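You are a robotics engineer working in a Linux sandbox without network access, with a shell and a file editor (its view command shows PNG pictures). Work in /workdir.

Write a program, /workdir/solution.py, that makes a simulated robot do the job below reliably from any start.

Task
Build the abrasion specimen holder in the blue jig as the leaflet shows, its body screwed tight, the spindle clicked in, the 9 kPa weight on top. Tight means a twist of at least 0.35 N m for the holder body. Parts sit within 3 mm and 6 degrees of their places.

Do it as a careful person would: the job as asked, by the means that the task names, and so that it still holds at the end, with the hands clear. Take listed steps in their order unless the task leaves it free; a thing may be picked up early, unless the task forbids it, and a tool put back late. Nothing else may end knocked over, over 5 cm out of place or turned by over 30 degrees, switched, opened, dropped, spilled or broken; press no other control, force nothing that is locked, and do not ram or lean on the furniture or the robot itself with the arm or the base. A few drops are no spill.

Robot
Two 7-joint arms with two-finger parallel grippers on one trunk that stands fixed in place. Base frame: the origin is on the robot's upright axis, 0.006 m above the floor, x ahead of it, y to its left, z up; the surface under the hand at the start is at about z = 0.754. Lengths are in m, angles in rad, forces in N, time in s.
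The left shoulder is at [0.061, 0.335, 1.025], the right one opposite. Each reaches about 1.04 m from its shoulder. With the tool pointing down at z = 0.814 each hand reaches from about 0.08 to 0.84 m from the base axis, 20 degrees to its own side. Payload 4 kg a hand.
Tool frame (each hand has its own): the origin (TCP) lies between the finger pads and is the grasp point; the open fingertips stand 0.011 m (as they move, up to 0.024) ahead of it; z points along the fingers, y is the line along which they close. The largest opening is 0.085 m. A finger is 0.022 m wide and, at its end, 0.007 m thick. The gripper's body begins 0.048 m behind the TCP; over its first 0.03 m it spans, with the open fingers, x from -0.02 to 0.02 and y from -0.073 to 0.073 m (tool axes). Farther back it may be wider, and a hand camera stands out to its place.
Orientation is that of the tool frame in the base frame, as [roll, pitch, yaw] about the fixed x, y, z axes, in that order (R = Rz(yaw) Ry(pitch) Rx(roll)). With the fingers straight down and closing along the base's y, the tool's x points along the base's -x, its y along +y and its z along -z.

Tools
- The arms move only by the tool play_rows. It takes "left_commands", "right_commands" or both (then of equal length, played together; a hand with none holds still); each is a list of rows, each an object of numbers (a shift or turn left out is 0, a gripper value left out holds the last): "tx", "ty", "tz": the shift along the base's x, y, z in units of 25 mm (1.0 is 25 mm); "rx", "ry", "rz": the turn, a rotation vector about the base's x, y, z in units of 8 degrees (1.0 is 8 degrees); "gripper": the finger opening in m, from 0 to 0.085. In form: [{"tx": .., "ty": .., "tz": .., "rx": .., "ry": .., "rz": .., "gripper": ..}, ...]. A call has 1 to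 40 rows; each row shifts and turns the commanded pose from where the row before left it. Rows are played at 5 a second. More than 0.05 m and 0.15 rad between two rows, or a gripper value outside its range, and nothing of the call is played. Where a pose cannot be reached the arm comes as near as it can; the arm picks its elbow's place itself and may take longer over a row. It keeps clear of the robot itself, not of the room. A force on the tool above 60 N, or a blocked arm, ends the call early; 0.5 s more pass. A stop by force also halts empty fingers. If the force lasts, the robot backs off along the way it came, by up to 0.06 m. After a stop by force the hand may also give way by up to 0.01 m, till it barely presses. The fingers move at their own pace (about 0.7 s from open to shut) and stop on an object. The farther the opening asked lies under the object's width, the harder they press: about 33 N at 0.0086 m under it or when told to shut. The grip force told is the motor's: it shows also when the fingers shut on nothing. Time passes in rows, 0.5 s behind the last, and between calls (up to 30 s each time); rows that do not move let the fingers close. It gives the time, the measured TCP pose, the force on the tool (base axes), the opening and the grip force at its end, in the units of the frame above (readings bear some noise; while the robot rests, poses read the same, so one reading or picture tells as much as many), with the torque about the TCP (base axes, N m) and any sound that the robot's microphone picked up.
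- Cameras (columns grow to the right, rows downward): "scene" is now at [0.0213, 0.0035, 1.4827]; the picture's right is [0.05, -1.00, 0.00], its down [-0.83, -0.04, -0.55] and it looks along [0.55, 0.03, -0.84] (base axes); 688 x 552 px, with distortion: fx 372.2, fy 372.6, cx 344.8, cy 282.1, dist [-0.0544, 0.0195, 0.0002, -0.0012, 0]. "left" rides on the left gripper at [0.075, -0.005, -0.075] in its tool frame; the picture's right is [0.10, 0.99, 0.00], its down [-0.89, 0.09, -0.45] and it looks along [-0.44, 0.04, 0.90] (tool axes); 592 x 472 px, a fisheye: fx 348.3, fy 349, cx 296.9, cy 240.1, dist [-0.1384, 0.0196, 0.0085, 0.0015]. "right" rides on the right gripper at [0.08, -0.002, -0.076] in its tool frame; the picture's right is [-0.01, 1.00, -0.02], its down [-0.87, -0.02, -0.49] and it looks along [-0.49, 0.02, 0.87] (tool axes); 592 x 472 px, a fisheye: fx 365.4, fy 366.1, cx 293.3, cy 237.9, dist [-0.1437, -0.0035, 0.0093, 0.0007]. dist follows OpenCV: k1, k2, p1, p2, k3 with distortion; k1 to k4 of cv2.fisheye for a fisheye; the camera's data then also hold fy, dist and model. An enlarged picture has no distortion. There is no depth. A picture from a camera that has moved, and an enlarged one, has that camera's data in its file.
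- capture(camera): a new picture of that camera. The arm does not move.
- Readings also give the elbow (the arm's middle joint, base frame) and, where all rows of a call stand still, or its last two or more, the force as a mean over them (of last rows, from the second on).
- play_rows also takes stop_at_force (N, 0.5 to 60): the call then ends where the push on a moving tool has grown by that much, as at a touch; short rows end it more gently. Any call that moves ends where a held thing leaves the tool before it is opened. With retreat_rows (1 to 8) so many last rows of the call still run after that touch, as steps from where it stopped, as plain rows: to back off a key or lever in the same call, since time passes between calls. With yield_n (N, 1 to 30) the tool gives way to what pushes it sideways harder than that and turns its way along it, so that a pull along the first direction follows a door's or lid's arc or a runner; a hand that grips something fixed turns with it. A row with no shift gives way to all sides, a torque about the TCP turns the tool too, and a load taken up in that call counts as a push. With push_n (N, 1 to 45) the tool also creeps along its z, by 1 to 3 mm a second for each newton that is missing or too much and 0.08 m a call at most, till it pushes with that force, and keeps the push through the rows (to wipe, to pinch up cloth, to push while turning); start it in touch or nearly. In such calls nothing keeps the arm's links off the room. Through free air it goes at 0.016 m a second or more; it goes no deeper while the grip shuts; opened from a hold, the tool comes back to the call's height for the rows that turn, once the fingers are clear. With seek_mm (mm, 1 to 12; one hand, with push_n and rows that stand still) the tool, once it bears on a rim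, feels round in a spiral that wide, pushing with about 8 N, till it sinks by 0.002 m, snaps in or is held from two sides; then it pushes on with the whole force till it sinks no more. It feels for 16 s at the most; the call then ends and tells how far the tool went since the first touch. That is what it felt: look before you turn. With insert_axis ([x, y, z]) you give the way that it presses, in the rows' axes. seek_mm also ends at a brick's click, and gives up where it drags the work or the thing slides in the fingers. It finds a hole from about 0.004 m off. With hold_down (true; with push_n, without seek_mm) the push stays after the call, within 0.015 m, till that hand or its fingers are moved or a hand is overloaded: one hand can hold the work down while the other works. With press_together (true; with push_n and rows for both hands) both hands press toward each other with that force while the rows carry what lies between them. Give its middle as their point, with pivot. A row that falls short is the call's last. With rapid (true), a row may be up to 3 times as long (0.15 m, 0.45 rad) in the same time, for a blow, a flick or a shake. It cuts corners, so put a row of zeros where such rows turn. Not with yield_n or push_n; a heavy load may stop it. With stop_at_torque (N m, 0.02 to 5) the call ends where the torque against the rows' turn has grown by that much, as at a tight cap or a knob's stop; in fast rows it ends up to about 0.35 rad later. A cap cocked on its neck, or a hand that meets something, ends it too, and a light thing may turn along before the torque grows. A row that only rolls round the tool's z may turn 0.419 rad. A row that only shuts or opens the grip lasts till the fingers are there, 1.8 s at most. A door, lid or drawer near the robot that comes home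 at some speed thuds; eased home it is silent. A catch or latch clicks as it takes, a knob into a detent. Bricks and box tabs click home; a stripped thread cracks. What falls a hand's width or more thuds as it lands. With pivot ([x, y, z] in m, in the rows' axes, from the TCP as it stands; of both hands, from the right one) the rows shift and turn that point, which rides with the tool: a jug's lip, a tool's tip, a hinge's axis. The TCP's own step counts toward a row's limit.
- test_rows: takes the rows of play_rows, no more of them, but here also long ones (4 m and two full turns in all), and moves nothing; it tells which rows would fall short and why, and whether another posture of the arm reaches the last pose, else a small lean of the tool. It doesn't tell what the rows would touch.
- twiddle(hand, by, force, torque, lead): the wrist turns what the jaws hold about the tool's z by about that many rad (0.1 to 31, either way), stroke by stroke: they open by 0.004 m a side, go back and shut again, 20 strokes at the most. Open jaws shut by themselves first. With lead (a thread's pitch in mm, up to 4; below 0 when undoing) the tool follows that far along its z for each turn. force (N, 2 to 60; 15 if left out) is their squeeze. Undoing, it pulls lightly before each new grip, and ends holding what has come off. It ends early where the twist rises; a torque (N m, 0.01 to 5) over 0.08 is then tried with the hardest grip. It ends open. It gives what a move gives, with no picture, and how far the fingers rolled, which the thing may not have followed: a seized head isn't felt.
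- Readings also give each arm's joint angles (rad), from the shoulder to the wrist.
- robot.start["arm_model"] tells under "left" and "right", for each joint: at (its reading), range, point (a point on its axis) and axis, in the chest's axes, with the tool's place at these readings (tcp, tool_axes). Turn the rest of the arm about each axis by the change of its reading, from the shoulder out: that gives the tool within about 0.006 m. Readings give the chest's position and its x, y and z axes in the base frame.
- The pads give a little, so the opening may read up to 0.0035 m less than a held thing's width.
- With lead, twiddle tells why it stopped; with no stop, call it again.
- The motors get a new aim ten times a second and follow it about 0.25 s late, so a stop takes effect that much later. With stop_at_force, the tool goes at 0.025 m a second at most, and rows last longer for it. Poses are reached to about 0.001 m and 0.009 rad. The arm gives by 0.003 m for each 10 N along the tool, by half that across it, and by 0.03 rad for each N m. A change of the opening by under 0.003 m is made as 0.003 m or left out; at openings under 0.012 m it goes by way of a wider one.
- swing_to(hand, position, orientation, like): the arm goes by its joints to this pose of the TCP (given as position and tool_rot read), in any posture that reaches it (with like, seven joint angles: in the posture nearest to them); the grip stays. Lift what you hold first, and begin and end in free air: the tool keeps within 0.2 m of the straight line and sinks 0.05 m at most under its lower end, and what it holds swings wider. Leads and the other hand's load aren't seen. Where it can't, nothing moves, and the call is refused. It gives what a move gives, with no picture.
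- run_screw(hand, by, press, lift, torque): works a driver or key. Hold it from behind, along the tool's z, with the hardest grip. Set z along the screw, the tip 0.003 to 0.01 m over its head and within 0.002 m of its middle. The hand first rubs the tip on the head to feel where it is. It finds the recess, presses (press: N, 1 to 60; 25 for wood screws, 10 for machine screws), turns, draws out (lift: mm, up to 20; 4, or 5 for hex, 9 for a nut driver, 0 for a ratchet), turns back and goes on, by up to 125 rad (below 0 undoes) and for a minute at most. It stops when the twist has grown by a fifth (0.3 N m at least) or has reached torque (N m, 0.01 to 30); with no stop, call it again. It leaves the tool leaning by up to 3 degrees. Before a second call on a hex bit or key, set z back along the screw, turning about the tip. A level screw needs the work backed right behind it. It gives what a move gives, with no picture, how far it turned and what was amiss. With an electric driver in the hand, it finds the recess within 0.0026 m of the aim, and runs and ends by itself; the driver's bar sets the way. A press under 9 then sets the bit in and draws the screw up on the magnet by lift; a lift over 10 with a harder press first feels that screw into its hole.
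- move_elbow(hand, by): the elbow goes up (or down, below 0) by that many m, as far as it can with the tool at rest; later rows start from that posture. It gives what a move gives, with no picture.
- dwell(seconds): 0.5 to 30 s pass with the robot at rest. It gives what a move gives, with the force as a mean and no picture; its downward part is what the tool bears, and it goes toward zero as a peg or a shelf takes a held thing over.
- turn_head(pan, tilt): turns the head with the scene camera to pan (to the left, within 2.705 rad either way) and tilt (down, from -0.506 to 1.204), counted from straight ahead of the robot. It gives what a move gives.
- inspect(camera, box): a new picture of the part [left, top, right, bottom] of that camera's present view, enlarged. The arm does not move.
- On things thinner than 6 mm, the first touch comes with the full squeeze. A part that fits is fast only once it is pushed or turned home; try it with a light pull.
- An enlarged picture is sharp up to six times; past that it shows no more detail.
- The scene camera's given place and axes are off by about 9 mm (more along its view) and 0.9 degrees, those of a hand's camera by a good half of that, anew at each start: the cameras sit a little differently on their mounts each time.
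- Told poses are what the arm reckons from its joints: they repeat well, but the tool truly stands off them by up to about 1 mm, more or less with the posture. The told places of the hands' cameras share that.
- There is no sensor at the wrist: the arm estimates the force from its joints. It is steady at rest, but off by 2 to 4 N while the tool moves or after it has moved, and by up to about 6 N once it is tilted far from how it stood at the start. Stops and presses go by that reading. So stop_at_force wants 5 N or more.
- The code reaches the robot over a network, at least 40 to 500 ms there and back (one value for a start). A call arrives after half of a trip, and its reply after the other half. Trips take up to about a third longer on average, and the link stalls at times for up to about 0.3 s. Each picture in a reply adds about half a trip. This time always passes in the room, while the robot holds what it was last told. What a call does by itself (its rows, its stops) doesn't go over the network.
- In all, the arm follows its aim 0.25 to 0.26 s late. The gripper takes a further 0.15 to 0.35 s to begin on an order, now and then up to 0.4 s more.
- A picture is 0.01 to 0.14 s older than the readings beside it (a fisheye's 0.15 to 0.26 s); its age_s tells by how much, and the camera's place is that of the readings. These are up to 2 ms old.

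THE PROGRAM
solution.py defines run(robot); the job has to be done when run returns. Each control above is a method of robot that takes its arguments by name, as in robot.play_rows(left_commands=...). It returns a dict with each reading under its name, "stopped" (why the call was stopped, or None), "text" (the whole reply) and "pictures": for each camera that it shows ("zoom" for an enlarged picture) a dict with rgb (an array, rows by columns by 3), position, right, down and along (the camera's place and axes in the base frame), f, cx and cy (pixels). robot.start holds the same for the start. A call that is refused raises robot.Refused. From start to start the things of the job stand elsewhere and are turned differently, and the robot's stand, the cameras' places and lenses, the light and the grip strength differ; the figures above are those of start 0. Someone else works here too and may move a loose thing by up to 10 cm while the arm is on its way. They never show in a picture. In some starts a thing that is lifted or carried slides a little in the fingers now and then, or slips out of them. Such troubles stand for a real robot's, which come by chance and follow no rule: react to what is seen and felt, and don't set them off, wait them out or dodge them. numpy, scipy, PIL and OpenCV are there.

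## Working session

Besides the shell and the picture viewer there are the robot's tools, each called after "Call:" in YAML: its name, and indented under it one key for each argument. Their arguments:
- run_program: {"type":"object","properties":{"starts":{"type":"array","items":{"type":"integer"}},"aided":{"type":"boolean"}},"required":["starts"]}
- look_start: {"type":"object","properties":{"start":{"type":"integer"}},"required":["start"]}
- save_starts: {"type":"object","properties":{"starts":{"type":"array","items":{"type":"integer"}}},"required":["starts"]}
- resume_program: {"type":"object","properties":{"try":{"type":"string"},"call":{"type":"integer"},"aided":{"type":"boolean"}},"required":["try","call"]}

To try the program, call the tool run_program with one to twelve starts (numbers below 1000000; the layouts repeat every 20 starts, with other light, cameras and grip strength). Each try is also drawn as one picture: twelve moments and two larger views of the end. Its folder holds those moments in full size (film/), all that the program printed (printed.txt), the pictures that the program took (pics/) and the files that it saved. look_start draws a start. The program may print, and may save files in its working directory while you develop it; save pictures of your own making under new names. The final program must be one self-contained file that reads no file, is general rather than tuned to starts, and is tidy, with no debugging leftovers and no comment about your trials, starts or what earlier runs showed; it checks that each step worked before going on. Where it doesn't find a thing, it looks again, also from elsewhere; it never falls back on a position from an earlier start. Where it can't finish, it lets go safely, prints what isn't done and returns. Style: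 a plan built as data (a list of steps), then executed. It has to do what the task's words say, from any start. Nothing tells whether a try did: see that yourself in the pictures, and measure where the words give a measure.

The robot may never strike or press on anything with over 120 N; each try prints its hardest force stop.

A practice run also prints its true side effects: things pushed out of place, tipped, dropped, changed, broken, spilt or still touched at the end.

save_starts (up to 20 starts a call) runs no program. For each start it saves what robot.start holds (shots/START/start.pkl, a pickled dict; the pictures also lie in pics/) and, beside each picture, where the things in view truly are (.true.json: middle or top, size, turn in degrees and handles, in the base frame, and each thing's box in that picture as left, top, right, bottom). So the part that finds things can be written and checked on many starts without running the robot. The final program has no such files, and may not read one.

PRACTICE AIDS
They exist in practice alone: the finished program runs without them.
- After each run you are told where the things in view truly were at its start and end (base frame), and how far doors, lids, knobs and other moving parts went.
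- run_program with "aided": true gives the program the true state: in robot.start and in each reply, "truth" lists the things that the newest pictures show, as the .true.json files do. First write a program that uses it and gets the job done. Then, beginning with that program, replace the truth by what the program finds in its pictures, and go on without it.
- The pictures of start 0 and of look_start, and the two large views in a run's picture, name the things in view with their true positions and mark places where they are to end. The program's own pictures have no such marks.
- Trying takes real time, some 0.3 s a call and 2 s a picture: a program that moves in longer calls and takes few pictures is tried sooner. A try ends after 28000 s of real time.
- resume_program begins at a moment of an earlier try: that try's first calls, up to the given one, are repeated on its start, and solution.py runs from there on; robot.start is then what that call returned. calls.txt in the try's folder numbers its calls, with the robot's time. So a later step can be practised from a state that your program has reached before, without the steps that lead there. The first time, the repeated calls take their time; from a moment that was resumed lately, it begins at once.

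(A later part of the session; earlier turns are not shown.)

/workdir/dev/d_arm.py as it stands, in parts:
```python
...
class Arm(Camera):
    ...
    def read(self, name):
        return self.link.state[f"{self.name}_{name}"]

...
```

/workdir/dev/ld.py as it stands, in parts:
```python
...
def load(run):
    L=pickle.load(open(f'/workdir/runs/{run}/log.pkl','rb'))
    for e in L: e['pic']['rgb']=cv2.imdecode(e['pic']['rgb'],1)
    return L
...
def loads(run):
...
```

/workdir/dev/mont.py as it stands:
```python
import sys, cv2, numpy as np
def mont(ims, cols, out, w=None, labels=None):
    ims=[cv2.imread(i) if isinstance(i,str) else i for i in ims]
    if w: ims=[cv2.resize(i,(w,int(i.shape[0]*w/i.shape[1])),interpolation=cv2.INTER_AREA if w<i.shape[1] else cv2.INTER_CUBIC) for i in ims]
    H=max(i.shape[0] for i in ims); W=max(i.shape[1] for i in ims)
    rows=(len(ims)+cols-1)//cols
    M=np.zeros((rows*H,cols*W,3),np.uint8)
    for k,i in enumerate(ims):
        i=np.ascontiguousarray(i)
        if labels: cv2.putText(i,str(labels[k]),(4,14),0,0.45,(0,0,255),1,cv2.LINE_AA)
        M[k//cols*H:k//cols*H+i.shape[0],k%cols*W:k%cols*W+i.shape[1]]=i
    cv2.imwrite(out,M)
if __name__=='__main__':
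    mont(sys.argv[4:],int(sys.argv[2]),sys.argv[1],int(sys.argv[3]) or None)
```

Call:
run_program:
  starts: [30,31,32,33,34,35]
  aided: true

```text
start 30: the program ran to its end; ended at 718 s after 365 calls; force stops 0; side effects: none; picture: runs/017_start30/film.png
truly, at the start (base frame, m): clamp ring middle [0.398, -0.009, 0.768], turned 168.0 degrees; cloth specimen middle [0.511, 0.237, 0.784], turned -88.0 degrees; foam disc middle [0.508, 0.303, 0.784], turned -88.0 degrees; brass insert middle [0.609, -0.184, 0.773], turned -96.0 degrees; thin loading weight middle [0.442, 0.364, 0.77], turned 66.0 degrees; holder body middle [0.557, 0.112, 0.779], turned -2.0 degrees; holder spindle middle [0.497, 0.173, 0.82], turned -29.0 degrees; label middle [0.476, 0.525, 0.832], turned -89.0 degrees; thick loading weight middle [0.433, -0.211, 0.776], turned -148.0 degrees; label feeder middle [0.517, 0.526, 0.796], turned -89.0 degrees; disc stand middle [0.51, 0.249, 0.774], turned -88.0 degrees; conical flask middle [0.746, 0.418, 0.83], turned 172.0 degrees; leaflet middle [0.812, -0.002, 0.888], turned -99.0 degrees; blue mailer right inner wall middle [0.537, 0.65, 0.761], turned to 0.0 degrees (shut 90.0, open 0.0); blue mailer right wall top middle [0.525, 0.679, 0.761], turned to 0.0 degrees (shut 90.0, open 0.0); blue mailer right front ear middle [0.436, 0.684, 0.761], turned to -0.0 degrees (shut 90.0, open 0.0)
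truly, at the end (base frame, m): clamp ring middle [0.518, 0.028, 0.778], turned 150.0 degrees; thin loading weight middle [0.518, 0.028, 0.881], turned 16.0 degrees; holder body middle [0.518, 0.028, 0.798], turned -43.0 degrees; holder spindle middle [0.518, 0.028, 0.853], turned -39.0 degrees; label middle [0.476, 0.525, 0.832], turned -89.0 degrees; label feeder middle [0.517, 0.526, 0.796], turned -89.0 degrees
truly, parts that move: blue mailer right inner wall turns from 90 (shut) to 0 (open) degrees: 0 at the start, 0 to 0 on the way, 0 at the end; blue mailer right wall top turns from 90 (shut) to 0 (open) degrees: 0 at the start, 0 to 0 on the way, 0 at the end; blue mailer right front ear turns from 90 (shut) to 0 (open) degrees: -0 at the start, -0 to -0 on the way, -0 at the end; blue mailer right outer wall turns from 90 (shut) to 0 (open) degrees: -0 at the start, -0 to -0 on the way, -0 at the end; blue mailer right back ear turns from 90 (shut) to 0 (open) degrees: 0 at the start, 0 to 0 on the way, 0 at the end; blue mailer front wall turns from 90 (shut) to 0 (open) degrees: -0 at the start, -0 to -0 on the way, -0 at the end
While trying to click the spindle into the body: the hand did not get to its place.
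The holder is built.

start 31: the program ran to its end; ended at 758 s after 552 calls; force stops 0; side effects: none; picture: runs/017_start31/film.png
truly, at the start (base frame, m): clamp ring middle [0.312, -0.231, 0.671], turned 45.0 degrees; cloth specimen middle [0.495, -0.08, 0.685], turned -133.0 degrees; foam disc middle [0.535, -0.038, 0.686], turned -133.0 degrees; brass insert middle [0.304, -0.002, 0.675], turned 50.0 degrees; thin loading weight middle [0.379, -0.088, 0.672], turned 36.0 degrees; holder body middle [0.314, -0.383, 0.681], turned 174.0 degrees; holder spindle middle [0.465, -0.113, 0.724], turned -133.0 degrees; reagent jar middle [0.661, -0.573, 0.726], turned -31.0 degrees; label middle [0.48, 0.254, 0.736], turned -105.0 degrees; disc stand middle [0.503, -0.072, 0.676], turned -133.0 degrees; leaflet middle [0.678, -0.244, 0.791], turned -110.0 degrees; label feeder middle [0.521, 0.243, 0.699], turned -105.0 degrees; conical flask middle [0.67, 0.15, 0.733], turned -165.0 degrees; thick loading weight middle [0.251, -0.431, 0.679], turned -76.0 degrees; crease tester load arm middle [0.934, -0.441, 1.026], turned to 90.0 degrees (shut 0.0, open 90.0)
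truly, at the end (base frame, m): brass insert middle [0.388, -0.223, 0.69], turned 7.0 degrees; thin loading weight middle [0.379, -0.088, 0.672], turned 36.0 degrees; holder body middle [0.388, -0.222, 0.699], turned 71.0 degrees; holder spindle middle [0.388, -0.222, 0.751], turned -146.0 degrees; label middle [0.48, 0.254, 0.736], turned -105.0 degrees; blue mailer right front ear middle [0.47, 0.459, 0.664], turned to -0.0 degrees (shut 90.0, open 0.0); reagent jar middle [0.661, -0.573, 0.726], turned -31.0 degrees; blue mailer right outer wall middle [0.546, 0.483, 0.664], turned to -0.0 degrees (shut 90.0, open 0.0); blue mailer right wall top middle [0.559, 0.454, 0.664], turned to 0.0 degrees (shut 90.0, open 0.0); blue mailer right inner wall middle [0.572, 0.426, 0.664], turned to 0.0 degrees (shut 90.0, open 0.0); blue mailer front wall middle [0.424, 0.559, 0.664], turned to 0.0 degrees (shut 90.0, open 0.0); label feeder middle [0.521, 0.243, 0.699], turned -105.0 degrees; blue mailer middle [0.497, 0.592, 0.664], turned -66.0 degrees; leaflet middle [0.678, -0.244, 0.791], turned -110.0 degrees; blue mailer right back ear middle [0.615, 0.524, 0.664], turned to 0.0 degrees (shut 90.0, open 0.0)
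truly, parts that move: crease tester load arm turns from 0 (shut) to 90 (open) degrees: 90 at the start, 90 to 90 on the way, 90 at the end; blue mailer right front ear turns from 90 (shut) to 0 (open) degrees: -0 at the start, -0 to -0 on the way, -0 at the end; blue mailer front wall turns from 90 (shut) to 0 (open) degrees: 0 at the start, 0 to 0 on the way, 0 at the end; blue mailer right outer wall turns from 90 (shut) to 0 (open) degrees: -0 at the start, -0 to -0 on the way, -0 at the end; blue mailer right wall top turns from 90 (shut) to 0 (open) degrees: 0 at the start, 0 to 0 on the way, 0 at the end; blue mailer right inner wall turns from 90 (shut) to 0 (open) degrees: 0 at the start, 0 to 0 on the way, 0 at the end; blue mailer right back ear turns from 90 (shut) to 0 (open) degrees: 0 at the start, 0 to 0 on the way, 0 at the end
While trying to lay the cloth specimen in the ring: the cloth specimen is nowhere to be seen.
While trying to lay the cloth specimen in the ring: stopped in row 6 (right hand): the held thing left the tool; the commanded pose is now the measured one.
While trying to click the spindle into the body: the hand did not get to its place.
While trying to click the spindle into the body: the hand did not get to its place.
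While trying to click the spindle into the body: the hand did not get to its place.
While trying to click the spindle into the body: the hand did not get to its place.
While trying to click the spindle into the body: the hand did not get to its place.
While trying to click the spindle into the body: the hand did not get to its place.
While trying to click the spindle into the body: the hand did not get to its place.
While trying to click the spindle into the body: the hand did not get to its place.
While trying to click the spindle into the body: the hand did not get to its place.
Not done: click the spindle into the body; put the 9 kPa weight on the spindle.

start 32: the program ran to its end; ended at 118 s after 80 calls; force stops 0; side effects: none; picture: runs/017_start32/film.png
truly, at the start (base frame, m): clamp ring middle [0.492, 0.084, 0.729], turned -48.0 degrees; cloth specimen middle [0.689, 0.102, 0.743], turned -79.0 degrees; foam disc middle [0.677, 0.163, 0.743], turned -79.0 degrees; brass insert middle [0.423, -0.07, 0.732], turned -24.0 degrees; thin loading weight middle [0.468, -0.147, 0.73], turned 2.0 degrees; holder body middle [0.687, -0.052, 0.738], turned -148.0 degrees; holder spindle middle [0.699, 0.053, 0.78], turned -79.0 degrees; reagent jar middle [0.597, -0.212, 0.782], turned -119.0 degrees; thick loading weight middle [0.476, -0.248, 0.735], turned -91.0 degrees; label middle [0.672, 0.388, 0.791], turned -104.0 degrees; leaflet middle [0.842, -0.101, 0.845], turned -101.0 degrees; label feeder middle [0.711, 0.378, 0.756], turned -104.0 degrees; disc stand middle [0.687, 0.113, 0.734], turned -79.0 degrees
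truly, at the end (base frame, m): clamp ring middle [0.492, 0.084, 0.729], turned -48.0 degrees; cloth specimen middle [0.689, 0.102, 0.743], turned -79.0 degrees; foam disc middle [0.677, 0.163, 0.743], turned -79.0 degrees; brass insert middle [0.423, -0.07, 0.732], turned -24.0 degrees; thin loading weight middle [0.468, -0.147, 0.73], turned 2.0 degrees; holder body middle [0.687, -0.052, 0.738], turned -148.0 degrees; holder spindle middle [0.699, 0.053, 0.78], turned -79.0 degrees; disc stand middle [0.687, 0.113, 0.734], turned -79.0 degrees; label middle [0.672, 0.388, 0.791], turned -104.0 degrees; leaflet middle [0.842, -0.101, 0.845], turned -101.0 degrees; water head tank middle [0.836, 0.274, 0.782], turned 41.0 degrees; label feeder middle [0.711, 0.378, 0.756], turned -104.0 degrees; reagent jar middle [0.597, -0.212, 0.782], turned -119.0 degrees
While trying to calibrate the hands on the jig: the hand did not get to its place.
While trying to calibrate the hands on the jig: the hand did not get to its place.
While trying to calibrate the hands on the jig: the hand did not get to its place.
While trying to calibrate the hands on the jig: the hand did not get to its place.
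While trying to calibrate the hands on the jig: the hand did not get to its place.
While trying to calibrate the hands on the jig: the hand did not get to its place.
While trying to calibrate the hands on the jig: the hand did not get to its place.
While trying to calibrate the hands on the jig: the hand did not get to its place.
While trying to calibrate the hands on the jig: the hand did not get to its place.
While trying to calibrate the hands on the jig: the hand did not get to its place.
While clearing the hands: the hand did not get to its place.
Not done: calibrate the hands on the jig; take stock of the parts; seat the clamp ring in the jig; lay the cloth specimen in the ring; lay the foam disc on the cloth; set the brass insert on the foam; set the holder body on the ring; screw the holder body tight; click the spindle into the body; put the 9 kPa weight on the spindle.

start 33: the program ran to its end; ended at 777 s after 625 calls; force stops 0; side effects: none; picture: runs/017_start33/film.png
truly, at the start (base frame, m): clamp ring middle [0.313, -0.12, 0.826], turned -163.0 degrees; cloth specimen middle [0.488, 0.091, 0.842], turned -119.0 degrees; foam disc middle [0.521, 0.151, 0.843], turned -119.0 degrees; brass insert middle [0.38, -0.146, 0.83], turned -176.0 degrees; thin loading weight middle [0.353, -0.025, 0.828], turned 107.0 degrees; holder body middle [0.435, -0.275, 0.837], turned -50.0 degrees; holder spindle middle [0.462, 0.044, 0.884], turned -119.0 degrees; disc stand middle [0.494, 0.102, 0.832], turned -119.0 degrees; thick loading weight middle [0.359, -0.383, 0.833], turned -152.0 degrees; leaflet middle [0.734, -0.174, 0.954], turned -107.0 degrees; label middle [0.584, 0.381, 0.895], turned -103.0 degrees
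truly, at the end (base frame, m): clamp ring middle [0.483, -0.133, 0.843], turned -163.0 degrees; thin loading weight middle [0.353, -0.025, 0.828], turned 107.0 degrees; holder body middle [0.483, -0.133, 0.863], turned 83.0 degrees; holder spindle middle [0.483, -0.133, 0.919], turned -141.0 degrees; label middle [0.584, 0.381, 0.895], turned -103.0 degrees; label feeder middle [0.627, 0.371, 0.856], turned -103.0 degrees; thick loading weight middle [0.359, -0.383, 0.833], turned -152.0 degrees; blue mailer right inner wall middle [0.471, 0.553, 0.819], turned to 0.0 degrees (shut 90.0, open 0.0); blue mailer right wall top middle [0.497, 0.574, 0.819], turned to 0.0 degrees (shut 90.0, open 0.0); blue mailer right back ear middle [0.584, 0.537, 0.819], turned to 0.0 degrees (shut 90.0, open 0.0); blue mailer right outer wall middle [0.523, 0.596, 0.819], turned to -0.0 degrees (shut 90.0, open 0.0)
truly, parts that move: blue mailer right inner wall turns from 90 (shut) to 0 (open) degrees: 0 at the start, 0 to 0 on the way, 0 at the end; blue mailer right lid wing turns from 90 (shut) to 0 (open) degrees: 0 at the start, 0 to 0 on the way, 0 at the end; blue mailer right back ear turns from 90 (shut) to 0 (open) degrees: 0 at the start, 0 to 0 on the way, 0 at the end; blue mailer tuck flap turns from 90 (shut) to 0 (open) degrees: -0 at the start, -0 to -0 on the way, -0 at the end; blue mailer right wall top turns from 90 (shut) to 0 (open) degrees: 0 at the start, 0 to 0 on the way, 0 at the end; blue mailer right outer wall turns from 90 (shut) to 0 (open) degrees: -0 at the start, -0 to -0 on the way, -0 at the end
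While trying to take stock of the parts: the hand did not get to its place.
While trying to take stock of the parts: the hand did not get to its place.
While trying to take stock of the parts: the hand did not get to its place.
While trying to take stock of the parts: the hand did not get to its place.
While trying to take stock of the parts: the hand did not get to its place.
While trying to set the holder body on the ring: the holder body is not where it was seen.
While trying to click the spindle into the body: the hand did not get to its place.
While trying to click the spindle into the body: the spindle is nowhere to be seen.
While trying to click the spindle into the body: the spindle is nowhere to be seen.
While trying to click the spindle into the body: the spindle is nowhere to be seen.
While trying to click the spindle into the body: the spindle is nowhere to be seen.
Not done: click the spindle into the body; put the 9 kPa weight on the spindle.

start 34: the program ran to its end; ended at 332 s after 246 calls; force stops 0; side effects: none; picture: runs/017_start34/film.png
truly, at the start (base frame, m): clamp ring middle [0.447, -0.11, 0.701], turned 49.0 degrees; cloth specimen middle [0.621, -0.041, 0.716], turned -112.0 degrees; foam disc middle [0.644, 0.017, 0.717], turned -112.0 degrees; brass insert middle [0.399, -0.25, 0.705], turned -73.0 degrees; thin loading weight middle [0.514, -0.4, 0.703], turned 172.0 degrees; holder body middle [0.391, -0.369, 0.711], turned -141.0 degrees; holder spindle middle [0.603, -0.087, 0.757], turned -112.0 degrees; leaflet middle [0.737, -0.376, 0.818], turned -112.0 degrees; thick loading weight middle [0.403, -0.465, 0.708], turned -136.0 degrees; label middle [0.61, 0.26, 0.764], turned -103.0 degrees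; disc stand middle [0.625, -0.031, 0.707], turned -112.0 degrees; label feeder middle [0.65, 0.25, 0.728], turned -103.0 degrees
truly, at the end (base frame, m): clamp ring middle [0.523, -0.233, 0.711], turned 16.0 degrees; cloth specimen middle [0.494, -0.203, 0.707], turned -140.0 degrees; foam disc middle [0.644, 0.017, 0.717], turned -112.0 degrees; brass insert middle [0.399, -0.25, 0.705], turned -73.0 degrees; thin loading weight middle [0.514, -0.4, 0.703], turned 172.0 degrees; holder body middle [0.391, -0.369, 0.711], turned -141.0 degrees; holder spindle middle [0.603, -0.087, 0.757], turned -112.0 degrees; thick loading weight middle [0.403, -0.465, 0.708], turned -136.0 degrees
While trying to lay the cloth specimen in the ring: the cloth specimen is not where it was seen.
While trying to lay the cloth specimen in the ring: the cloth specimen is not where it was seen.
While trying to lay the cloth specimen in the ring: the cloth specimen is not where it was seen.
While trying to lay the cloth specimen in the ring: the cloth specimen is not where it was seen.
While trying to lay the cloth specimen in the ring: the cloth specimen is not where it was seen.
Not done: lay the cloth specimen in the ring; lay the foam disc on the cloth; set the brass insert on the foam; set the holder body on the ring; screw the holder body tight; click the spindle into the body; put the 9 kPa weight on the spindle.

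start 35: the program ran to its end; ended at 551 s after 463 calls; force stops 0; side effects: none; picture: runs/017_start35/film.png
truly, at the start (base frame, m): clamp ring middle [0.639, -0.077, 0.725], turned -83.0 degrees; cloth specimen middle [0.527, 0.193, 0.739], turned -113.0 degrees; foam disc middle [0.551, 0.248, 0.74], turned -113.0 degrees; brass insert middle [0.425, 0.127, 0.729], turned 0.0 degrees; thin loading weight middle [0.613, -0.251, 0.726], turned 19.0 degrees; holder body middle [0.644, 0.037, 0.734], turned 90.0 degrees; holder spindle middle [0.509, 0.149, 0.777], turned -113.0 degrees; thick loading weight middle [0.518, -0.293, 0.732], turned -57.0 degrees; disc stand middle [0.532, 0.203, 0.73], turned -113.0 degrees; label middle [0.473, 0.461, 0.79], turned -84.0 degrees; label feeder middle [0.514, 0.466, 0.753], turned -84.0 degrees; leaflet middle [0.849, -0.016, 0.845], turned -96.0 degrees
truly, at the end (base frame, m): clamp ring middle [0.557, -0.04, 0.734], turned -84.0 degrees; cloth specimen middle [0.557, -0.04, 0.729], turned -144.0 degrees; foam disc middle [0.556, -0.04, 0.754], turned -143.0 degrees; brass insert middle [0.558, -0.04, 0.742], turned -21.0 degrees; thin loading weight middle [0.613, -0.251, 0.726], turned 19.0 degrees; holder body middle [0.644, 0.037, 0.734], turned 90.0 degrees; holder spindle middle [0.509, 0.149, 0.777], turned -113.0 degrees; label middle [0.473, 0.461, 0.79], turned -84.0 degrees; label feeder middle [0.514, 0.466, 0.753], turned -84.0 degrees; thick loading weight middle [0.518, -0.293, 0.732], turned -57.0 degrees; blue mailer right inner wall middle [0.475, 0.642, 0.718], turned to 0.0 degrees (shut 90.0, open 0.0)
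truly, parts that move: blue mailer right front ear turns from 90 (shut) to 0 (open) degrees: -0 at the start, -0 to -0 on the way, -0 at the end; blue mailer right inner wall turns from 90 (shut) to 0 (open) degrees: 0 at the start, 0 to 0 on the way, 0 at the end; blue mailer right wall top turns from 90 (shut) to 0 (open) degrees: 0 at the start, 0 to 0 on the way, 0 at the end; blue mailer right outer wall turns from 90 (shut) to 0 (open) degrees: -0 at the start, -0 to -0 on the way, -0 at the end
While trying to lay the cloth specimen in the ring: the cloth specimen is not seen between the fingers.
While trying to lay the foam disc on the cloth: the foam disc is nowhere to be seen.
While trying to lay the foam disc on the cloth: the foam disc is nowhere to be seen.
While trying to lay the foam disc on the cloth: the foam disc is nowhere to be seen.
While trying to lay the foam disc on the cloth: the foam disc is nowhere to be seen.
Not done: lay the foam disc on the cloth; set the brass insert on the foam; set the holder body on the ring; screw the holder body tight; click the spindle into the body; put the 9 kPa weight on the spindle.
```

```bash
cd /workdir; for s in 30 31 32 33 34 35; do tail -1 runs/017_start$s/dbg.txt | cut -c1-60; done; grep -v "confirm\|cross\|locate" runs/017_start30/dbg.txt | cut -c1-210
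```

```text
[362 t710 c29 r967] check True 9 kPa weight m0.88 at [518.4 
[549 t750 c34 r1174] SETBACK the hand did not get to its pla
[80 t118 c4 r114]   call {} ['left hand out of reach, approa
[624 t773 c66 r1247]   call {} ['right hand out of reach, ap
[243 t321 c20 r372] SETBACK the cloth specimen is not where 
[460 t543 c34 r660] check False ([0.556, -0.04, 0.754], 0, [
[0 t0 c0 r0] == find the jig
[11 t18 c2 r23] check True None
[11 t18 c2 r23] == calibrate the hands on the jig
[33 t68 c3 r67]   call {'stop_at_force': 7} ['stopped in row 28 (left hand): force']
[33 t68 c3 r67] calib left jig m0.79 at [518.   27.3 770.1] tilt 0.0 w1.043 t1.074 yaw 1.591 mount [ 3.55 -0.26  1.54 -5.5   6.22  5.35]
[63 t129 c5 r125]   call {'stop_at_force': 7} ['stopped in row 27 (right hand): force']
[63 t129 c5 r125] calib right jig m0.80 at [517.8  27.5 769.5] tilt 0.0 w1.042 t1.056 yaw 1.595 mount [ 0.08  0.89 -0.05  5.49 -2.2  -1.35]
[63 t129 c5 r125] check True None
[63 t129 c5 r125] == take stock of the parts
[92 t143 c13 r177] check True None
[92 t143 c13 r177] == seat the clamp ring in the jig
[96 t143 c14 r182] grasp left hd 1.05 lean 0.00 awk 0.11
[101 t183 c16 r192] measure clamp ring m0.73 at [398.4 -10.  760.7] tilt 0.1 w1.049 t0.956 err [ 0.4 -0.9  1. ] ttilt 0 h0.017
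[112 t202 c16 r210] inhand False clamp ring m0.77 at [398.8 -10.  781. ] tilt 0.2 w1.049 t0.956 err [0.8 0.1 0.3] ttilt 0 h0.017 held [ 0.4  -0.09 30.08] near 0.77 wide 0.78 open 0.0473 27.6
[116 t209 c17 r220] inhand False clamp ring m0.79 at [518.1  26.8 797.2] tilt 0.2 w1.049 t0.956 err [ 0.1 -0.2  0.4] ttilt 0 h0.017 held [ 0.16  0.09 29.74] near 0.79 wide 0.80 open 0.0473 27.5
[123 t222 c17 r237]   call {'stop_at_force': 7} ['stopped in row 10 (left hand): force']
[123 t222 c17 r237] lowered [-0.32 -0.02  0.31] [0.4, -0.1, 0.5]
[123 t222 c17 r237] release [0.4, -0.1, 0.5] 0.0473
[126 t226 c17 r242] check True clamp ring m0.75 at [518.1  27.5 770.7] tilt 0.4 w1.043 t0.958 err [1.1 0.5 1. ] ttilt 0 h0.017 off [0.18 0.2  0.65]
[126 t226 c17 r242] == lay the cloth specimen in the ring
[133 t236 c17 r254] grasp left hd 1.57 lean 0.00 awk 0.16
[140 t251 c18 r265] measure cloth specimen m0.91 at [511.4 236.5 783.4] tilt 0.0 w1.042 t0.954 err [ 0.4 -0.5  0.1] ttilt 0 h0.001
[147 t265 c18 r280] inhand False cloth specimen m0.91 at [511.  236.4 803. ] tilt 0.0 w1.042 t0.954 err [ 1.  -0.6 -1.3] ttilt 4 h0.001 held [-0.19  0.34 20.07] near 0.88 wide 0.91 open 0.0373 0.0
[151 t273 c18 r294] inhand False cloth specimen m0.91 at [517.2  26.8 806.5] tilt 0.3 w1.042 t0.954 err [ 0.2 -1.2 -0.8] ttilt 3 h0.001 held [-0.19  0.34 20.07] near 0.88 wide 0.91 open 0.0373 0.1
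[153 t277 c18 r300] release [0.4, -0.3, -0.1] 0.0373
[156 t281 c18 r306] check True ([0.517, 0.028, 0.773], 0, [0.772, 0.774], 156)
[156 t281 c18 r306] == lay the foam disc on the cloth
[163 t291 c19 r317] grasp left hd 1.40 lean 0.00 awk 0.11
[168 t302 c19 r325] measure foam disc m0.93 at [508.7 303.1 783.5] tilt 0.0 w1.039 t0.953 err [0.7 0.1 0.9] ttilt 0 h0.003
[175 t316 c19 r341] inhand False foam disc m0.93 at [508.8 302.9 804.1] tilt 0.0 w1.039 t0.953 err [ 0.8 -0.1 -1.5] ttilt 1 h0.003 held [-0.29  0.02 20.2 ] near 0.94 wide 0.93 open 0.0373 0.1
[179 t324 c19 r359] inhand False foam disc m0.93 at [518.1  26.9 806.9] tilt 0.2 w1.039 t0.953 err [ 0.1 -0.1 -1.7] ttilt 1 h0.003 held [-0.29  0.02 20.2 ] near 0.94 wide 0.93 open 0.0373 0.4
[180 t327 c19 r363] release [-0.5, -0.9, 0.2] 0.0373
[183 t331 c19 r369] check True ([0.518, 0.028, 0.775], 0, [0.774, 0.777], 183)
[183 t331 c19 r369] == set the brass insert on the foam
[190 t340 c20 r380] grasp right hd 2.27 lean 0.00 awk 0.20
[194 t354 c20 r390] measure brass insert m0.82 at [ 609.  -184.2  760. ] tilt 0.0 w1.053 t0.946 err [ 0.  -0.2 -0.9] ttilt 0 h0.025
[203 t370 c20 r403] inhand False brass insert m0.77 at [ 608.9 -184.8  780.4] tilt 0.1 w1.053 t0.946 err [-0.1 -0.8 -0.5] ttilt 0 h0.025 held [-0.1   0.02 36.89] near 0.77 wide 0.76 open 0.0143 28.4
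[206 t376 c21 r411] inhand False brass insert m0.76 at [517.7  27.  805.8] tilt 0.5 w1.053 t0.946 err [-0.3 -1.1 -1.1] ttilt 0 h0.025 held [-0.12 -0.81 36.84] near 0.76 wide 0.76 open 0.0143 28.5
[212 t388 c21 r426]   call {'stop_at_force': 7} ['stopped in row 12 (right hand): force']
[212 t388 c21 r426] lowered [-0.11  0.16  0.43] [0.3, 0.8, -0.1]
[212 t388 c21 r426] release [0.3, 0.8, -0.1] 0.0143
[215 t392 c21 r433] check True brass insert m0.80 at [517.7  28.3 776.8] tilt 0.4 w1.043 t0.951 err [ 0.7 -0.7 -0. ] ttilt 0 h0.025 off [-0.31  1.02 -0.14]
[215 t392 c21 r433] == set the holder body on the ring
[222 t406 c21 r447] grasp left hd 4.89 lean 0.00 awk 0.24
[227 t421 c22 r458] measure holder body m0.70 at [557.3 111.  760.5] tilt 0.0 w1.043 t0.969 err [ 0.3 -1.   0.4] ttilt 0 h0.037
[234 t435 c23 r472] inhand False holder body m0.69 at [557.6 111.5 780.9] tilt 0.2 w1.043 t0.969 err [ 0.6 -1.5  0.8] ttilt 0 h0.037 held [-0.4   0.06 23.65] near 0.69 wide 0.69 open 0.0567 25.9
[237 t440 c23 r481] inhand False holder body m0.69 at [517.9  28.6 822.3] tilt 0.2 w1.043 t0.969 err [-0.1 -0.5  0.2] ttilt 0 h0.037 held [-1.12 -0.23 23.42] near 0.69 wide 0.70 open 0.0567 26.1
[242 t453 c23 r501]   call {'stop_at_force': 7} ['stopped in row 18 (left hand): force']
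[242 t453 c23 r501] lowered [ 0.67 -0.2   0.52] [0.5, -0.4, 1.3]
[242 t453 c23 r501] release [0.5, -0.4, 1.3] 0.0567
[245 t457 c23 r509] check True holder body m0.72 at [518.3  26.9 784.5] tilt 0.1 w1.043 t0.959 err [ 0.3 -1.1  0.2] ttilt 0 h0.037 off [ 0.3  -0.39  0.63]
[245 t457 c23 r509] == screw the holder body tight
[245 t457 c23 r509] sector left roll 2.60 sweep 5.20 cost 0.17
[245 t457 c23 r509] sector right roll 2.60 sweep 3.80 cost 0.15
[254 t484 c23 r561] spin -5.2 (False, 4.117) -0.12 28.9
[258 t497 c23 r596] spin -5.2 (False, 3.737) -0.18 28.2
[262 t510 c23 r630]   call {'stop_at_torque': 0.5} ['left hand out of reach, approached as far as the arm can: row 12 (row 12: joint 7 at its end (1 is at the shoulder); short by 0.0 m and 0.192 rad)']
[262 t510 c23 r630] spin -5.2 (False, 2.581) -0.24 26.2
[266 t520 c23 r656]   call {'stop_at_torque': 0.5} ['left hand out of reach, approached as far as the arm can: row 8 (row 8: joint 7 at its end (1 is at the shoulder); short by 0.0 m and 0.192 rad)']
[266 t520 c23 r656] spin -5.2 (False, 1.691) -0.13 27.5
[270 t530 c24 r686]   call {'stop_at_torque': 0.5} ['left hand out of reach, approached as far as the arm can: row 6 (row 6: joint 7 at its end (1 is at the shoulder); short by 0.0 m and 0.349 rad)']
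[270 t530 c24 r686] spin -5.2 (False, 1.3299999999999998) 0.03 29.9
[274 t539 c24 r721]   call {'stop_at_torque': 0.5} ['left hand out of reach, approached as far as the arm can: row 4 (row 4: joint 7 at its end (1 is at the shoulder); short by 0.001 m and 0.052 rad)', 'stopped
[274 t539 c24 r721] spin -5.2 (True, 1.0210000000000001) -0.17 31.1
[278 t547 c24 r744]   call {'stop_at_torque': 0.75} ['stopped in row 5 (left hand): the torque grew by the amount asked']
[278 t547 c24 r744] spin -1.0 (True, 0.11699999999999999) -0.18 25.6
[282 t554 c24 r767]   call {'stop_at_torque': 0.55} ['stopped in row 6 (left hand): the torque grew by the amount asked']
[282 t554 c24 r767] spin -0.5 (True, 0.11900000000000022) -0.13 25.4
[286 t560 c24 r777] check True holder body m0.69 at [518.2  27.3 779.7] tilt 0.6 w1.043 t0.959 err [ 0.3 -0.5  0.4] ttilt 0 h0.037 off [ 0.3   0.19 -0.18]
[286 t560 c24 r777] == click the spindle into the body
[294 t576 c24 r792] grasp left hd 1.75 lean 0.00 awk 0.14
[299 t587 c25 r800] measure spindle m0.60 at [497.2 172.5 774.8] tilt 0.0 w1.029 t0.941 err [ 0.2 -0.4  1.9] ttilt 0 h0.097
[310 t606 c26 r817] inhand False spindle m0.64 at [497.5 172.5 795. ] tilt 0.4 w1.029 t0.941 err [0.8 0.6 2.1] ttilt 0 h0.097 held [ 1.5   0.04 90.06] near 0.64 wide 0.65 open 0.0084 31.5
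[314 t614 c26 r827] inhand False spindle m0.65 at [517.1  25.6 837.1] tilt 0.3 w1.029 t0.941 err [ 0.3 -0.2  2.1] ttilt 0 h0.097 held [ 1.03  0.1  90.03] near 0.65 wide 0.63 open 0.0084 31.4
[317 t622 c26 r845]   call {'stop_at_force': 7} ['stopped in row 13 (left hand): force']
[317 t622 c26 r845] lowered [-0.44 -0.28  3.76] [1.2, -0.6, -0.1]
[318 t624 c26 r855]   call {'push_n': 15, 'insert_axis': [0, 0, -1]} ['heard: snap']
[319 t626 c26 r863] release [-0.7, 1.9, 13.9] 0.0084
[321 t631 c26 r874] SETBACK the hand did not get to its place ['click_in', 'release', 'release', 'move']
[332 t651 c27 r892] check True spindle m0.62 at [517.2  27.4 805.1] tilt 0.2 w1.043 t0.954 err [-0.9 -0.7 -0.2] ttilt 0 h0.097 off [-0.82 -0.04 -0.06]
[332 t651 c27 r892] == put the 9 kPa weight on the spindle
[339 t661 c27 r903] grasp left hd 2.27 lean 0.00 awk 0.13
[344 t672 c28 r911] measure 9 kPa weight m0.70 at [442.2 364.7 760.4] tilt 0.1 w1.046 t0.956 err [0.2 0.7 0.5] ttilt 0 h0.02
[350 t683 c28 r923] inhand False 9 kPa weight m0.69 at [442.6 364.4 780.2] tilt 0.2 w1.046 t0.956 err [0.6 0.3 0.2] ttilt 0 h0.02 held [-0.18  0.2  22.93] near 0.69 wide 0.72 open 0.0583 30.0
[353 t690 c29 r933] inhand True 9 kPa weight m0.76 at [518.7  27.3 916.1] tilt 0.4 w1.046 t0.956 err [-0.4 -0.7  0.1] ttilt 0 h0.02 held [ 0.58 -0.21 27.51] near 0.26 wide 0.76 open 0.0583 30.6
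[355 t693 c29 r937] inhand False 9 kPa weight m0.76 at [519.4  26.9 920.8] tilt 0.2 w1.046 t0.956 err [ 0.4 -0.1 -0.2] ttilt 1 h0.02 held [ 0.29  0.36 27.33] near 0.76 wide 0.77 open 0.0583 30.9
[359 t706 c29 r959]   call {'stop_at_force': 7} ['stopped in row 25 (left hand): force']
[359 t706 c29 r959] lowered [0.4  0.25 0.39] [0.7, -0.6, -1.6]
[359 t706 c29 r959] release [0.7, -0.6, -1.6] 0.0583
[362 t710 c29 r967] check True 9 kPa weight m0.88 at [518.4  27.8 871.3] tilt 0.9 w1.043 t0.954 err [ 0.3 -0.4  0.3] ttilt 0 h0.02 off [0.36 0.36 0.67]
```

```bash
cd /workdir && grep -v "confirm\|cross\|locate\|^.* ==\|release\|check True\|inhand False\|spin\|stop_at" runs/017_start31/dbg.txt | cut -c1-250 | head -50; echo; head -20 runs/017_start32/dbg.txt | cut -c1-250
```

```text
[30 t48 c3 r53] calib right jig m0.84 at [ 388.7 -221.7  671.8] tilt 0.0 w0.900 t1.025 yaw 1.316 mount [-2.97  1.46  3.    3.96  1.72 -7.74]
[58 t92 c5 r101] calib left jig m0.85 at [ 388.6 -222.1  671.6] tilt 0.0 w0.900 t1.010 yaw 1.310 mount [ 2.08  1.85  3.6  -1.1   4.46  8.72]
[93 t106 c15 r149] grasp right hd 0.87 lean 0.00 awk 0.20
[97 t127 c17 r157] measure clamp ring m0.80 at [ 313.2 -230.4  662.8] tilt 0.0 w0.905 t0.911 err [ 1.2  0.6 -0.3] ttilt 0 h0.016
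[120 t157 c18 r188] lowered [0.27 0.01 0.34] [-0.6, -1.6, 1.6]
[130 t169 c18 r203] grasp right hd 1.05 lean 0.00 awk 0.08
[135 t179 c19 r211] measure cloth specimen m0.89 at [496.  -79.5 684.7] tilt 0.0 w0.899 t0.905 err [1.  0.5 0.3] ttilt 0 h0.001
[153 t203 c19 r248] check False ([0.389, -0.221, 0.749], 12, [0.744, 0.754], 153)
[185 t213 c21 r300] SETBACK the cloth specimen is nowhere to be seen ['lay_in', 'fetch', 'find']
[198 t236 c22 r318] check False ([0.361, -0.445, 0.663], 0, [0.663, 0.664], 198)
[213 t244 c23 r332] grasp right hd 5.24 lean 0.00 awk 0.26
[219 t254 c23 r340] measure cloth specimen m0.84 at [ 361.8 -445.8  662.7] tilt 0.0 w0.889 t0.897 err [ 0.8 -0.8  0.4] ttilt 0 h0.001
[232 t271 c23 r358]   call {} ['stopped in row 6 (right hand): the held thing left the tool']
[232 t271 c23 r358] SETBACK stopped in row 6 (right hand): the held thing left the tool; the commanded pose is now the measured one ['lay_in', 'line_up', 'travel', 'move']
[249 t298 c24 r386] check False ([0.365, -0.444, 0.663], 0, [0.663, 0.664], 249)
[256 t305 c24 r395] grasp right hd 1.75 lean 0.00 awk 0.24
[262 t318 c25 r406] measure cloth specimen m0.89 at [ 365.3 -444.4  662.6] tilt 0.1 w0.891 t0.897 err [ 0.3 -0.4  0.3] ttilt 0 h0.001
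[292 t357 c25 r454] grasp right hd 0.87 lean 0.00 awk 0.08
[297 t367 c26 r463] measure foam disc m0.94 at [535.3 -37.7 684.7] tilt 0.0 w0.898 t0.908 err [0.3 0.3 0.1] ttilt 0 h0.003
[327 t405 c26 r510] grasp right hd 1.05 lean 0.00 awk 0.14
[332 t416 c27 r519] measure brass insert m0.85 at [303.9  -1.5 662.8] tilt 0.0 w0.912 t0.903 err [-0.1  0.5 -0.7] ttilt 0 h0.024
[351 t442 c28 r551] lowered [ 0.43 -0.25  0.47] [-0.8, 0.1, 1.0]
[361 t453 c28 r566] grasp right hd 0.00 lean -0.15 awk 0.25
[365 t460 c29 r572] measure holder body m0.75 at [ 315.8 -383.1  662.8] tilt 0.0 w0.896 t0.921 err [ 1.8 -0.1 -0.2] ttilt 0 h0.036
[378 t482 c30 r606] lowered [0.38 0.14 0.52] [-0.7, 0.1, 1.7]
[381 t486 c30 r612] sector right roll 0.20 sweep 2.80 cost 0.17
[381 t486 c30 r612] sector left roll 0.00 sweep 1.40 cost 1.78
[450 t613 c30 r975] check False ([0.388, -0.223, 0.7], 0, [0.682, 0.717], 450)
[450 t613 c30 r975] sector right roll 0.20 sweep 2.80 cost 0.17
[450 t613 c30 r975] sector left roll 0.00 sweep 1.40 cost 1.78
[480 t657 c31 r1071] grasp right hd 1.75 lean 0.00 awk 0.08
[481 t664 c31 r1075]   call {} ['right hand out of reach, approached as far as the arm can: row 24 (row 24: joint 6, 7 at its end (1 is at the shoulder); short by 0.012 m and 0.122 rad)']
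[481 t664 c31 r1075] SETBACK the hand did not get to its place ['click_in', 'fetch', 'measure', 'travel', 'move']
[484 t668 c31 r1077]   call {} ['right hand out of reach, approached as far as the arm can: row 1 (row 1: joint 6, 7 at its end (1 is at the shoulder); short by 0.01 m and 0.0 rad)']
[487 t671 c31 r1079]   call {} ['right hand out of reach, approached as far as the arm can: row 1 (row 1: joint 6, 7 at its end (1 is at the shoulder); short by 0.008 m and 0.0 rad)']
[490 t675 c31 r1081]   call {} ['right hand out of reach, approached as far as the arm can: row 2 (row 2: joint 6, 7 at its end (1 is at the shoulder); short by 0.03 m and 0.0 rad)']
[493 t678 c31 r1084]   call {} ['right hand out of reach, approached as far as the arm can: row 2 (row 2: joint 6, 7 at its end (1 is at the shoulder); short by 0.023 m and 0.0 rad)']
[496 t682 c31 r1086]   call {} ['right hand out of reach, approached as far as the arm can: row 1 (row 1: joint 6, 7 at its end (1 is at the shoulder); short by 0.009 m and 0.0 rad)']
[499 t684 c31 r1087]   call {} ['right hand out of reach, approached as far as the arm can: row 1 (row 1: joint 6, 7 at its end (1 is at the shoulder); short by 0.006 m and 0.0 rad)']
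[502 t688 c31 r1089]   call {} ['right hand out of reach, approached as far as the arm can: row 2 (row 2: joint 6, 7 at its end (1 is at the shoulder); short by 0.01 m and 0.0 rad)']
[509 t696 c31 r1097] check False ([0.465, -0.113, 0.724], 0, [0.678, 0.77], 509)
[513 t696 c32 r1100] grasp right hd 0.87 lean 0.00 awk 0.08
[543 t740 c34 r1144] lowered [-0.27 -0.22  0.7 ] [-1.0, -0.8, 2.2]
[546 t745 c34 r1163]   call {'push_n': 45, 'insert_axis': [0, 0, -1]} ['heard: snap']

[0 t0 c0 r0] == find the jig
[11 t22 c2 r24] check True None
[11 t22 c2 r24] == calibrate the hands on the jig
[40 t69 c3 r69]   call {'stop_at_force': 7} ['stopped in row 30 (right hand): force']
[40 t69 c3 r69] calib right jig m0.80 at [592.1 -50.6 729.5] tilt 0.0 w0.988 t0.955 yaw 1.327 mount [-5.58 -2.23  4.28 -5.44 -4.73  0.57]
[52 t88 c4 r90]   call {} ['left hand out of reach, approached as far as the arm can: row 12 (row 12: joint 1 at its end (1 is at the shoulder); short by 0.02 m and 0.017 rad)']
[52 t88 c4 r90] SETBACK the hand did not get to its place ['calibrate_hands', 'calibrate', 'travel', 'move']
[55 t92 c4 r93]   call {} ['left hand out of reach, approached as far as the arm can: row 1 (row 1: joint 1 at its end (1 is at the shoulder); short by 0.011 m and 0.0 rad)']
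[58 t95 c4 r96]   call {} ['left hand out of reach, approached as far as the arm can: row 1 (row 1: joint 1 at its end (1 is at the shoulder); short by 0.01 m and 0.0 rad)']
[61 t98 c4 r98]   call {} ['left hand out of reach, approached as far as the arm can: row 1 (row 1: joint 1 at its end (1 is at the shoulder); short by 0.009 m and 0.0 rad)']
[64 t102 c4 r101]   call {} ['left hand out of reach, approached as far as the arm can: row 1 (row 1: joint 1 at its end (1 is at the shoulder); short by 0.015 m and 0.0 rad)']
[67 t105 c4 r103]   call {} ['left hand out of reach, approached as far as the arm can: row 1 (row 1: joint 1 at its end (1 is at the shoulder); short by 0.015 m and 0.0 rad)']
[70 t109 c4 r106]   call {} ['left hand out of reach, approached as far as the arm can: row 1 (row 1: joint 1 at its end (1 is at the shoulder); short by 0.014 m and 0.0 rad)']
[73 t112 c4 r108]   call {} ['left hand out of reach, approached as far as the arm can: row 1 (row 1: joint 1 at its end (1 is at the shoulder); short by 0.013 m and 0.0 rad)']
[76 t115 c4 r110]   call {} ['left hand out of reach, approached as far as the arm can: row 1 (row 1: joint 1 at its end (1 is at the shoulder); short by 0.011 m and 0.0 rad)']
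[79 t118 c4 r113]   call {} ['left hand out of reach, approached as far as the arm can: row 1 (row 1: joint 1 at its end (1 is at the shoulder); short by 0.011 m and 0.0 rad)']
[80 t118 c4 r114]   call {} ['left hand out of reach, approached as far as the arm can: row 1 (row 1: joint 1 at its end (1 is at the shoulder); short by 0.01 m and 0.0 rad)']
```

```bash
cd /workdir && awk '/== lay the cloth/,/== lay the foam/' runs/017_start31/dbg.txt | cut -c1-200 | head -60
```

```text
[123 t160 c18 r192] == lay the cloth specimen in the ring
[130 t169 c18 r203] confirm scene g0.89 cloth specimen m0.89 at [496.1 -79.6 684.5] tilt 0.0 w0.901 t0.893 err [1.1 0.4 0.2] ttilt 0 h0.001
[130 t169 c18 r203] grasp right hd 1.05 lean 0.00 awk 0.08
[135 t179 c19 r211] locate cloth specimen m0.89 at [496.  -79.2 685.2] tilt 0.4 w0.898 t0.905 err [1.  0.8 0.9] ttilt 0 h0.001
[135 t179 c19 r211] measure cloth specimen m0.89 at [496.  -79.5 684.7] tilt 0.0 w0.899 t0.905 err [1.  0.5 0.3] ttilt 0 h0.001
[145 t192 c19 r225] inhand False cloth specimen m0.89 at [495.8 -79.4 704.9] tilt 0.0 w0.899 t0.905 err [ 0.8  0.6 -5.5] ttilt 12 h0.001 held [ 0.14 -0.03 20.05] near 0.89 wide 0.89 open 0.0325 0.1
[149 t198 c19 r237] inhand False cloth specimen m0.89 at [ 388.5 -221.4  707.3] tilt 0.1 w0.899 t0.905 err [ 0.5  0.6 -6.1] ttilt 12 h0.001 held [ 0.14 -0.03 20.05] near 0.89 wide 0.89 open 0.0325 0.1
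[150 t200 c19 r242] release [-0.8, 0.4, 2.0] 0.0325
[153 t203 c19 r248] check False ([0.389, -0.221, 0.749], 12, [0.744, 0.754], 153)
[160 t213 c19 r274] confirm scene g0.89 cloth specimen m0.24 at [497.3 -80.  684.7] tilt 0.0 w0.898 t0.907 err [ 137.3  366.  -382.7] ttilt 35 h0.001
[179 t213 c21 r294] confirm right g0.37 cloth specimen m0.30 at [671.3 145.2 684.5] tilt 0.0 w0.900 t0.906 err [ 311.3  591.2 -382.8] ttilt 35 h0.001
[180 t213 c21 r295] confirm right g0.37 cloth specimen m0.28 at [629.8 117.1 684.5] tilt 0.0 w0.903 t0.908 err [ 269.8  563.1 -382.8] ttilt 35 h0.001
[181 t213 c21 r296] confirm right g0.34 cloth specimen m0.29 at [559.4 132.2 684.5] tilt 0.0 w0.901 t0.902 err [ 199.4  578.2 -382.8] ttilt 35 h0.001
[182 t213 c21 r297] confirm right g0.37 cloth specimen m0.33 at [628.5 119.4 684.5] tilt 0.0 w0.900 t0.905 err [ 268.5  565.4 -382.8] ttilt 35 h0.001
[183 t213 c21 r298] confirm right g0.34 cloth specimen m0.28 at [560.8 131.3 684.5] tilt 0.0 w0.902 t0.904 err [ 200.8  577.3 -382.8] ttilt 35 h0.001
[184 t213 c21 r299] confirm right g0.32 cloth specimen m0.31 at [528.1 202.1 684.5] tilt 0.0 w0.901 t0.913 err [ 168.1  648.1 -382.8] ttilt 35 h0.001
[185 t213 c21 r300] confirm right g0.30 cloth specimen m0.34 at [690.1 164.2 684.5] tilt 0.0 w0.903 t0.904 err [ 330.1  610.2 -382.8] ttilt 35 h0.001
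[185 t213 c21 r300] SETBACK the cloth specimen is nowhere to be seen ['lay_in', 'fetch', 'find']
[198 t236 c22 r318] check False ([0.361, -0.445, 0.663], 0, [0.663, 0.664], 198)
[205 t244 c22 r326] confirm scene g0.89 cloth specimen m0.28 at [497.3 -79.1 684.7] tilt 0.0 w0.898 t0.903 err [136.3 365.9  22.3] ttilt 0 h0.001
[212 t244 c23 r331] confirm scene g0.99 cloth specimen m0.83 at [ 352.  -433.   684.5] tilt 0.0 w0.876 t0.892 err [-9.  12.  22.1] ttilt 0 h0.001
[213 t244 c23 r332] cross cloth specimen m0.83 at [ 361.4 -445.   662.7] tilt 0.0 w0.900 t0.892 err [0.4 0.  0.3] ttilt 0 h0.001 [0.25, 0.95, 0.94, 0.94]
[213 t244 c23 r332] grasp right hd 5.24 lean 0.00 awk 0.26
[219 t254 c23 r340] locate cloth specimen m0.75 at [ 362.  -445.9  662.6] tilt 1.5 w0.891 t0.900 err [ 1.  -0.9  0.3] ttilt 0 h0.001
[219 t254 c23 r340] measure cloth specimen m0.84 at [ 361.8 -445.8  662.7] tilt 0.0 w0.889 t0.897 err [ 0.8 -0.8  0.4] ttilt 0 h0.001
[226 t264 c23 r347]   call {'stop_at_force': 7} ['stopped in row 8 (right hand): force']
[230 t268 c23 r354] inhand False cloth specimen m0.84 at [ 361.6 -445.9  681.4] tilt 0.1 w0.889 t0.897 err [ 0.6 -0.9 -2.9] ttilt 1 h0.001 held [-0.21  0.52 23.97] near 0.75 wide 0.84 open 0.0304 0.1
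[232 t271 c23 r358]   call {} ['stopped in row 6 (right hand): the held thing left the tool']
[232 t271 c23 r358] SETBACK stopped in row 6 (right hand): the held thing left the tool; the commanded pose is now the measured one ['lay_in', 'line_up', 'travel', 'move']
[237 t281 c23 r369] release [-1.6, 0.3, 3.4] 0.0304
[249 t298 c24 r386] check False ([0.365, -0.444, 0.663], 0, [0.663, 0.664], 249)
[256 t305 c24 r395] confirm scene g0.84 cloth specimen m0.95 at [ 365.4 -444.   662.7] tilt 0.0 w0.889 t0.892 err [0.4 0.  0.4] ttilt 0 h0.001
[256 t305 c24 r395] grasp right hd 1.75 lean 0.00 awk 0.24
[262 t318 c25 r406] locate cloth specimen m0.75 at [ 365.3 -444.4  662.2] tilt 1.0 w0.895 t0.900 err [ 0.3 -0.4 -0.1] ttilt 0 h0.001
[262 t318 c25 r406] measure cloth specimen m0.89 at [ 365.3 -444.4  662.6] tilt 0.1 w0.891 t0.897 err [ 0.3 -0.4  0.3] ttilt 0 h0.001
[268 t326 c25 r412]   call {'stop_at_force': 7} ['stopped in row 6 (right hand): force']
[272 t331 c25 r420] inhand False cloth specimen m0.89 at [ 365.6 -444.4  681.3] tilt 0.1 w0.891 t0.897 err [ 0.6  0.6 -4. ] ttilt 9 h0.001 held [-0.02  0.07 23.77] near 0.75 wide 0.89 open 0.0313 0.1
[276 t336 c25 r428] inhand False cloth specimen m0.89 at [ 389.2 -222.2  706.1] tilt 0.1 w0.891 t0.897 err [ 0.2  0.8 -4.2] ttilt 9 h0.001 held [-0.02  0.07 23.77] near 0.75 wide 0.89 open 0.0313 0.2
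[282 t343 c25 r440] release [-0.8, -0.8, 0.5] 0.0313
[285 t346 c25 r443] check True ([0.389, -0.222, 0.675], 0, [0.675, 0.676], 285)
[285 t346 c25 r443] == lay the foam disc on the cloth
```

```bash
cd /workdir && cat > tmp/q.py <<'E'
exec(open('/workdir/dev/ld.py').read())
S=pickle.load(open('shots/12/start.pkl','rb'))
for h in('left','right'): print(h,np.array(S['arm_model'][h]['range']).round(2).tolist(),S[h+'_joint angles'])
m=S['arm_model']['left']; print({k:np.array(v).round(4).tolist() for k,v in m.items()})
for run,a,lo,hi in(('017_start32','left',0,80),('017_start31','right',330,513),('017_start33','left',0,100),('017_start33','right',0,100)):
  print(run,a); last=None
  for e in loads(run):
    if 'pic' in e and lo<e['n']<hi:
        q=np.array(e['state'][a+'_joint angles'])
        if last is None or abs(q-last).max()>0.3: print(' ',e['n'],q.round(2),np.round(e['state'][a+'_position'],2),np.round(e['state'][a+'_elbow'],2)); last=q
E
python tmp/q.py; grep -m3 "out of reach" runs/017_start33/dbg.txt | cut -c1-250; tail -3 runs/017_start33/dbg.txt | cut -c1-250
```

```text
left [[-3.05, 3.05], [-2.2, 2.2], [-3.05, 3.05], [0.03, 2.53], [-3.05, 3.05], [-2.04, 2.04], [-3.05, 3.05]] [-0.417, 0.635, -0.859, 1.389, 0.48, 1.333, 2.683]
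right [[-3.05, 3.05], [-2.2, 2.2], [-3.05, 3.05], [0.03, 2.53], [-3.05, 3.05], [-2.04, 2.04], [-3.05, 3.05]] [-0.291, 0.579, -0.909, 1.543, 0.473, 1.251, 2.452]
[36 t64 c3 r63]   call {} ['right hand out of reach, approached as far as the arm can: row 8 (row 8: joint 6 at its end (1 is at the shoulder); short by 0.007 m and 0.0 rad)']
[63 t109 c5 r110]   call {} ['left hand out of reach, approached as far as the arm can: row 8 (row 8: joint 6 at its end (1 is at the shoulder); short by 0.008 m and 0.0 rad)']
[66 t113 c5 r113]   call {} ['left hand out of reach, approached as far as the arm can: row 1 (row 1: joint 6 at its end (1 is at the shoulder); short by 0.008 m and 0.0 rad)']
[609 t738 c66 r1229] SETBACK the spindle is nowhere to be seen ['click_in', 'fetch', 'find']
[622 t769 c66 r1245] check False spindle m0.43 at [ 496.3 -141.2  863. ] tilt 0.2 w1.070 t0.968 err [13.3 -8.  -7.6] ttilt 0 h0.099 off [-0.42 -0.49  0.06]
[624 t773 c66 r1247]   call {} ['right hand out of reach, approached as far as the arm can: row 4 (row 4: joint 6 at its end (1 is at the shoulder); short by 0.005 m and 0.0 rad)']Traceback (most recent call last):
  File "/workdir/tmp/q.py", line 4, in <module>
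    m=S['arm_model']['left']; print({k:np.array(v).round(4).tolist() for k,v in m.items()})
                                       ~~~~~~~~~~~~~~~~~^^^
numpy._core._exceptions._UFuncOutputCastingError: Cannot cast ufunc 'multiply' output from dtype('float64') to dtype('bool') with casting rule 'same_kind'
```

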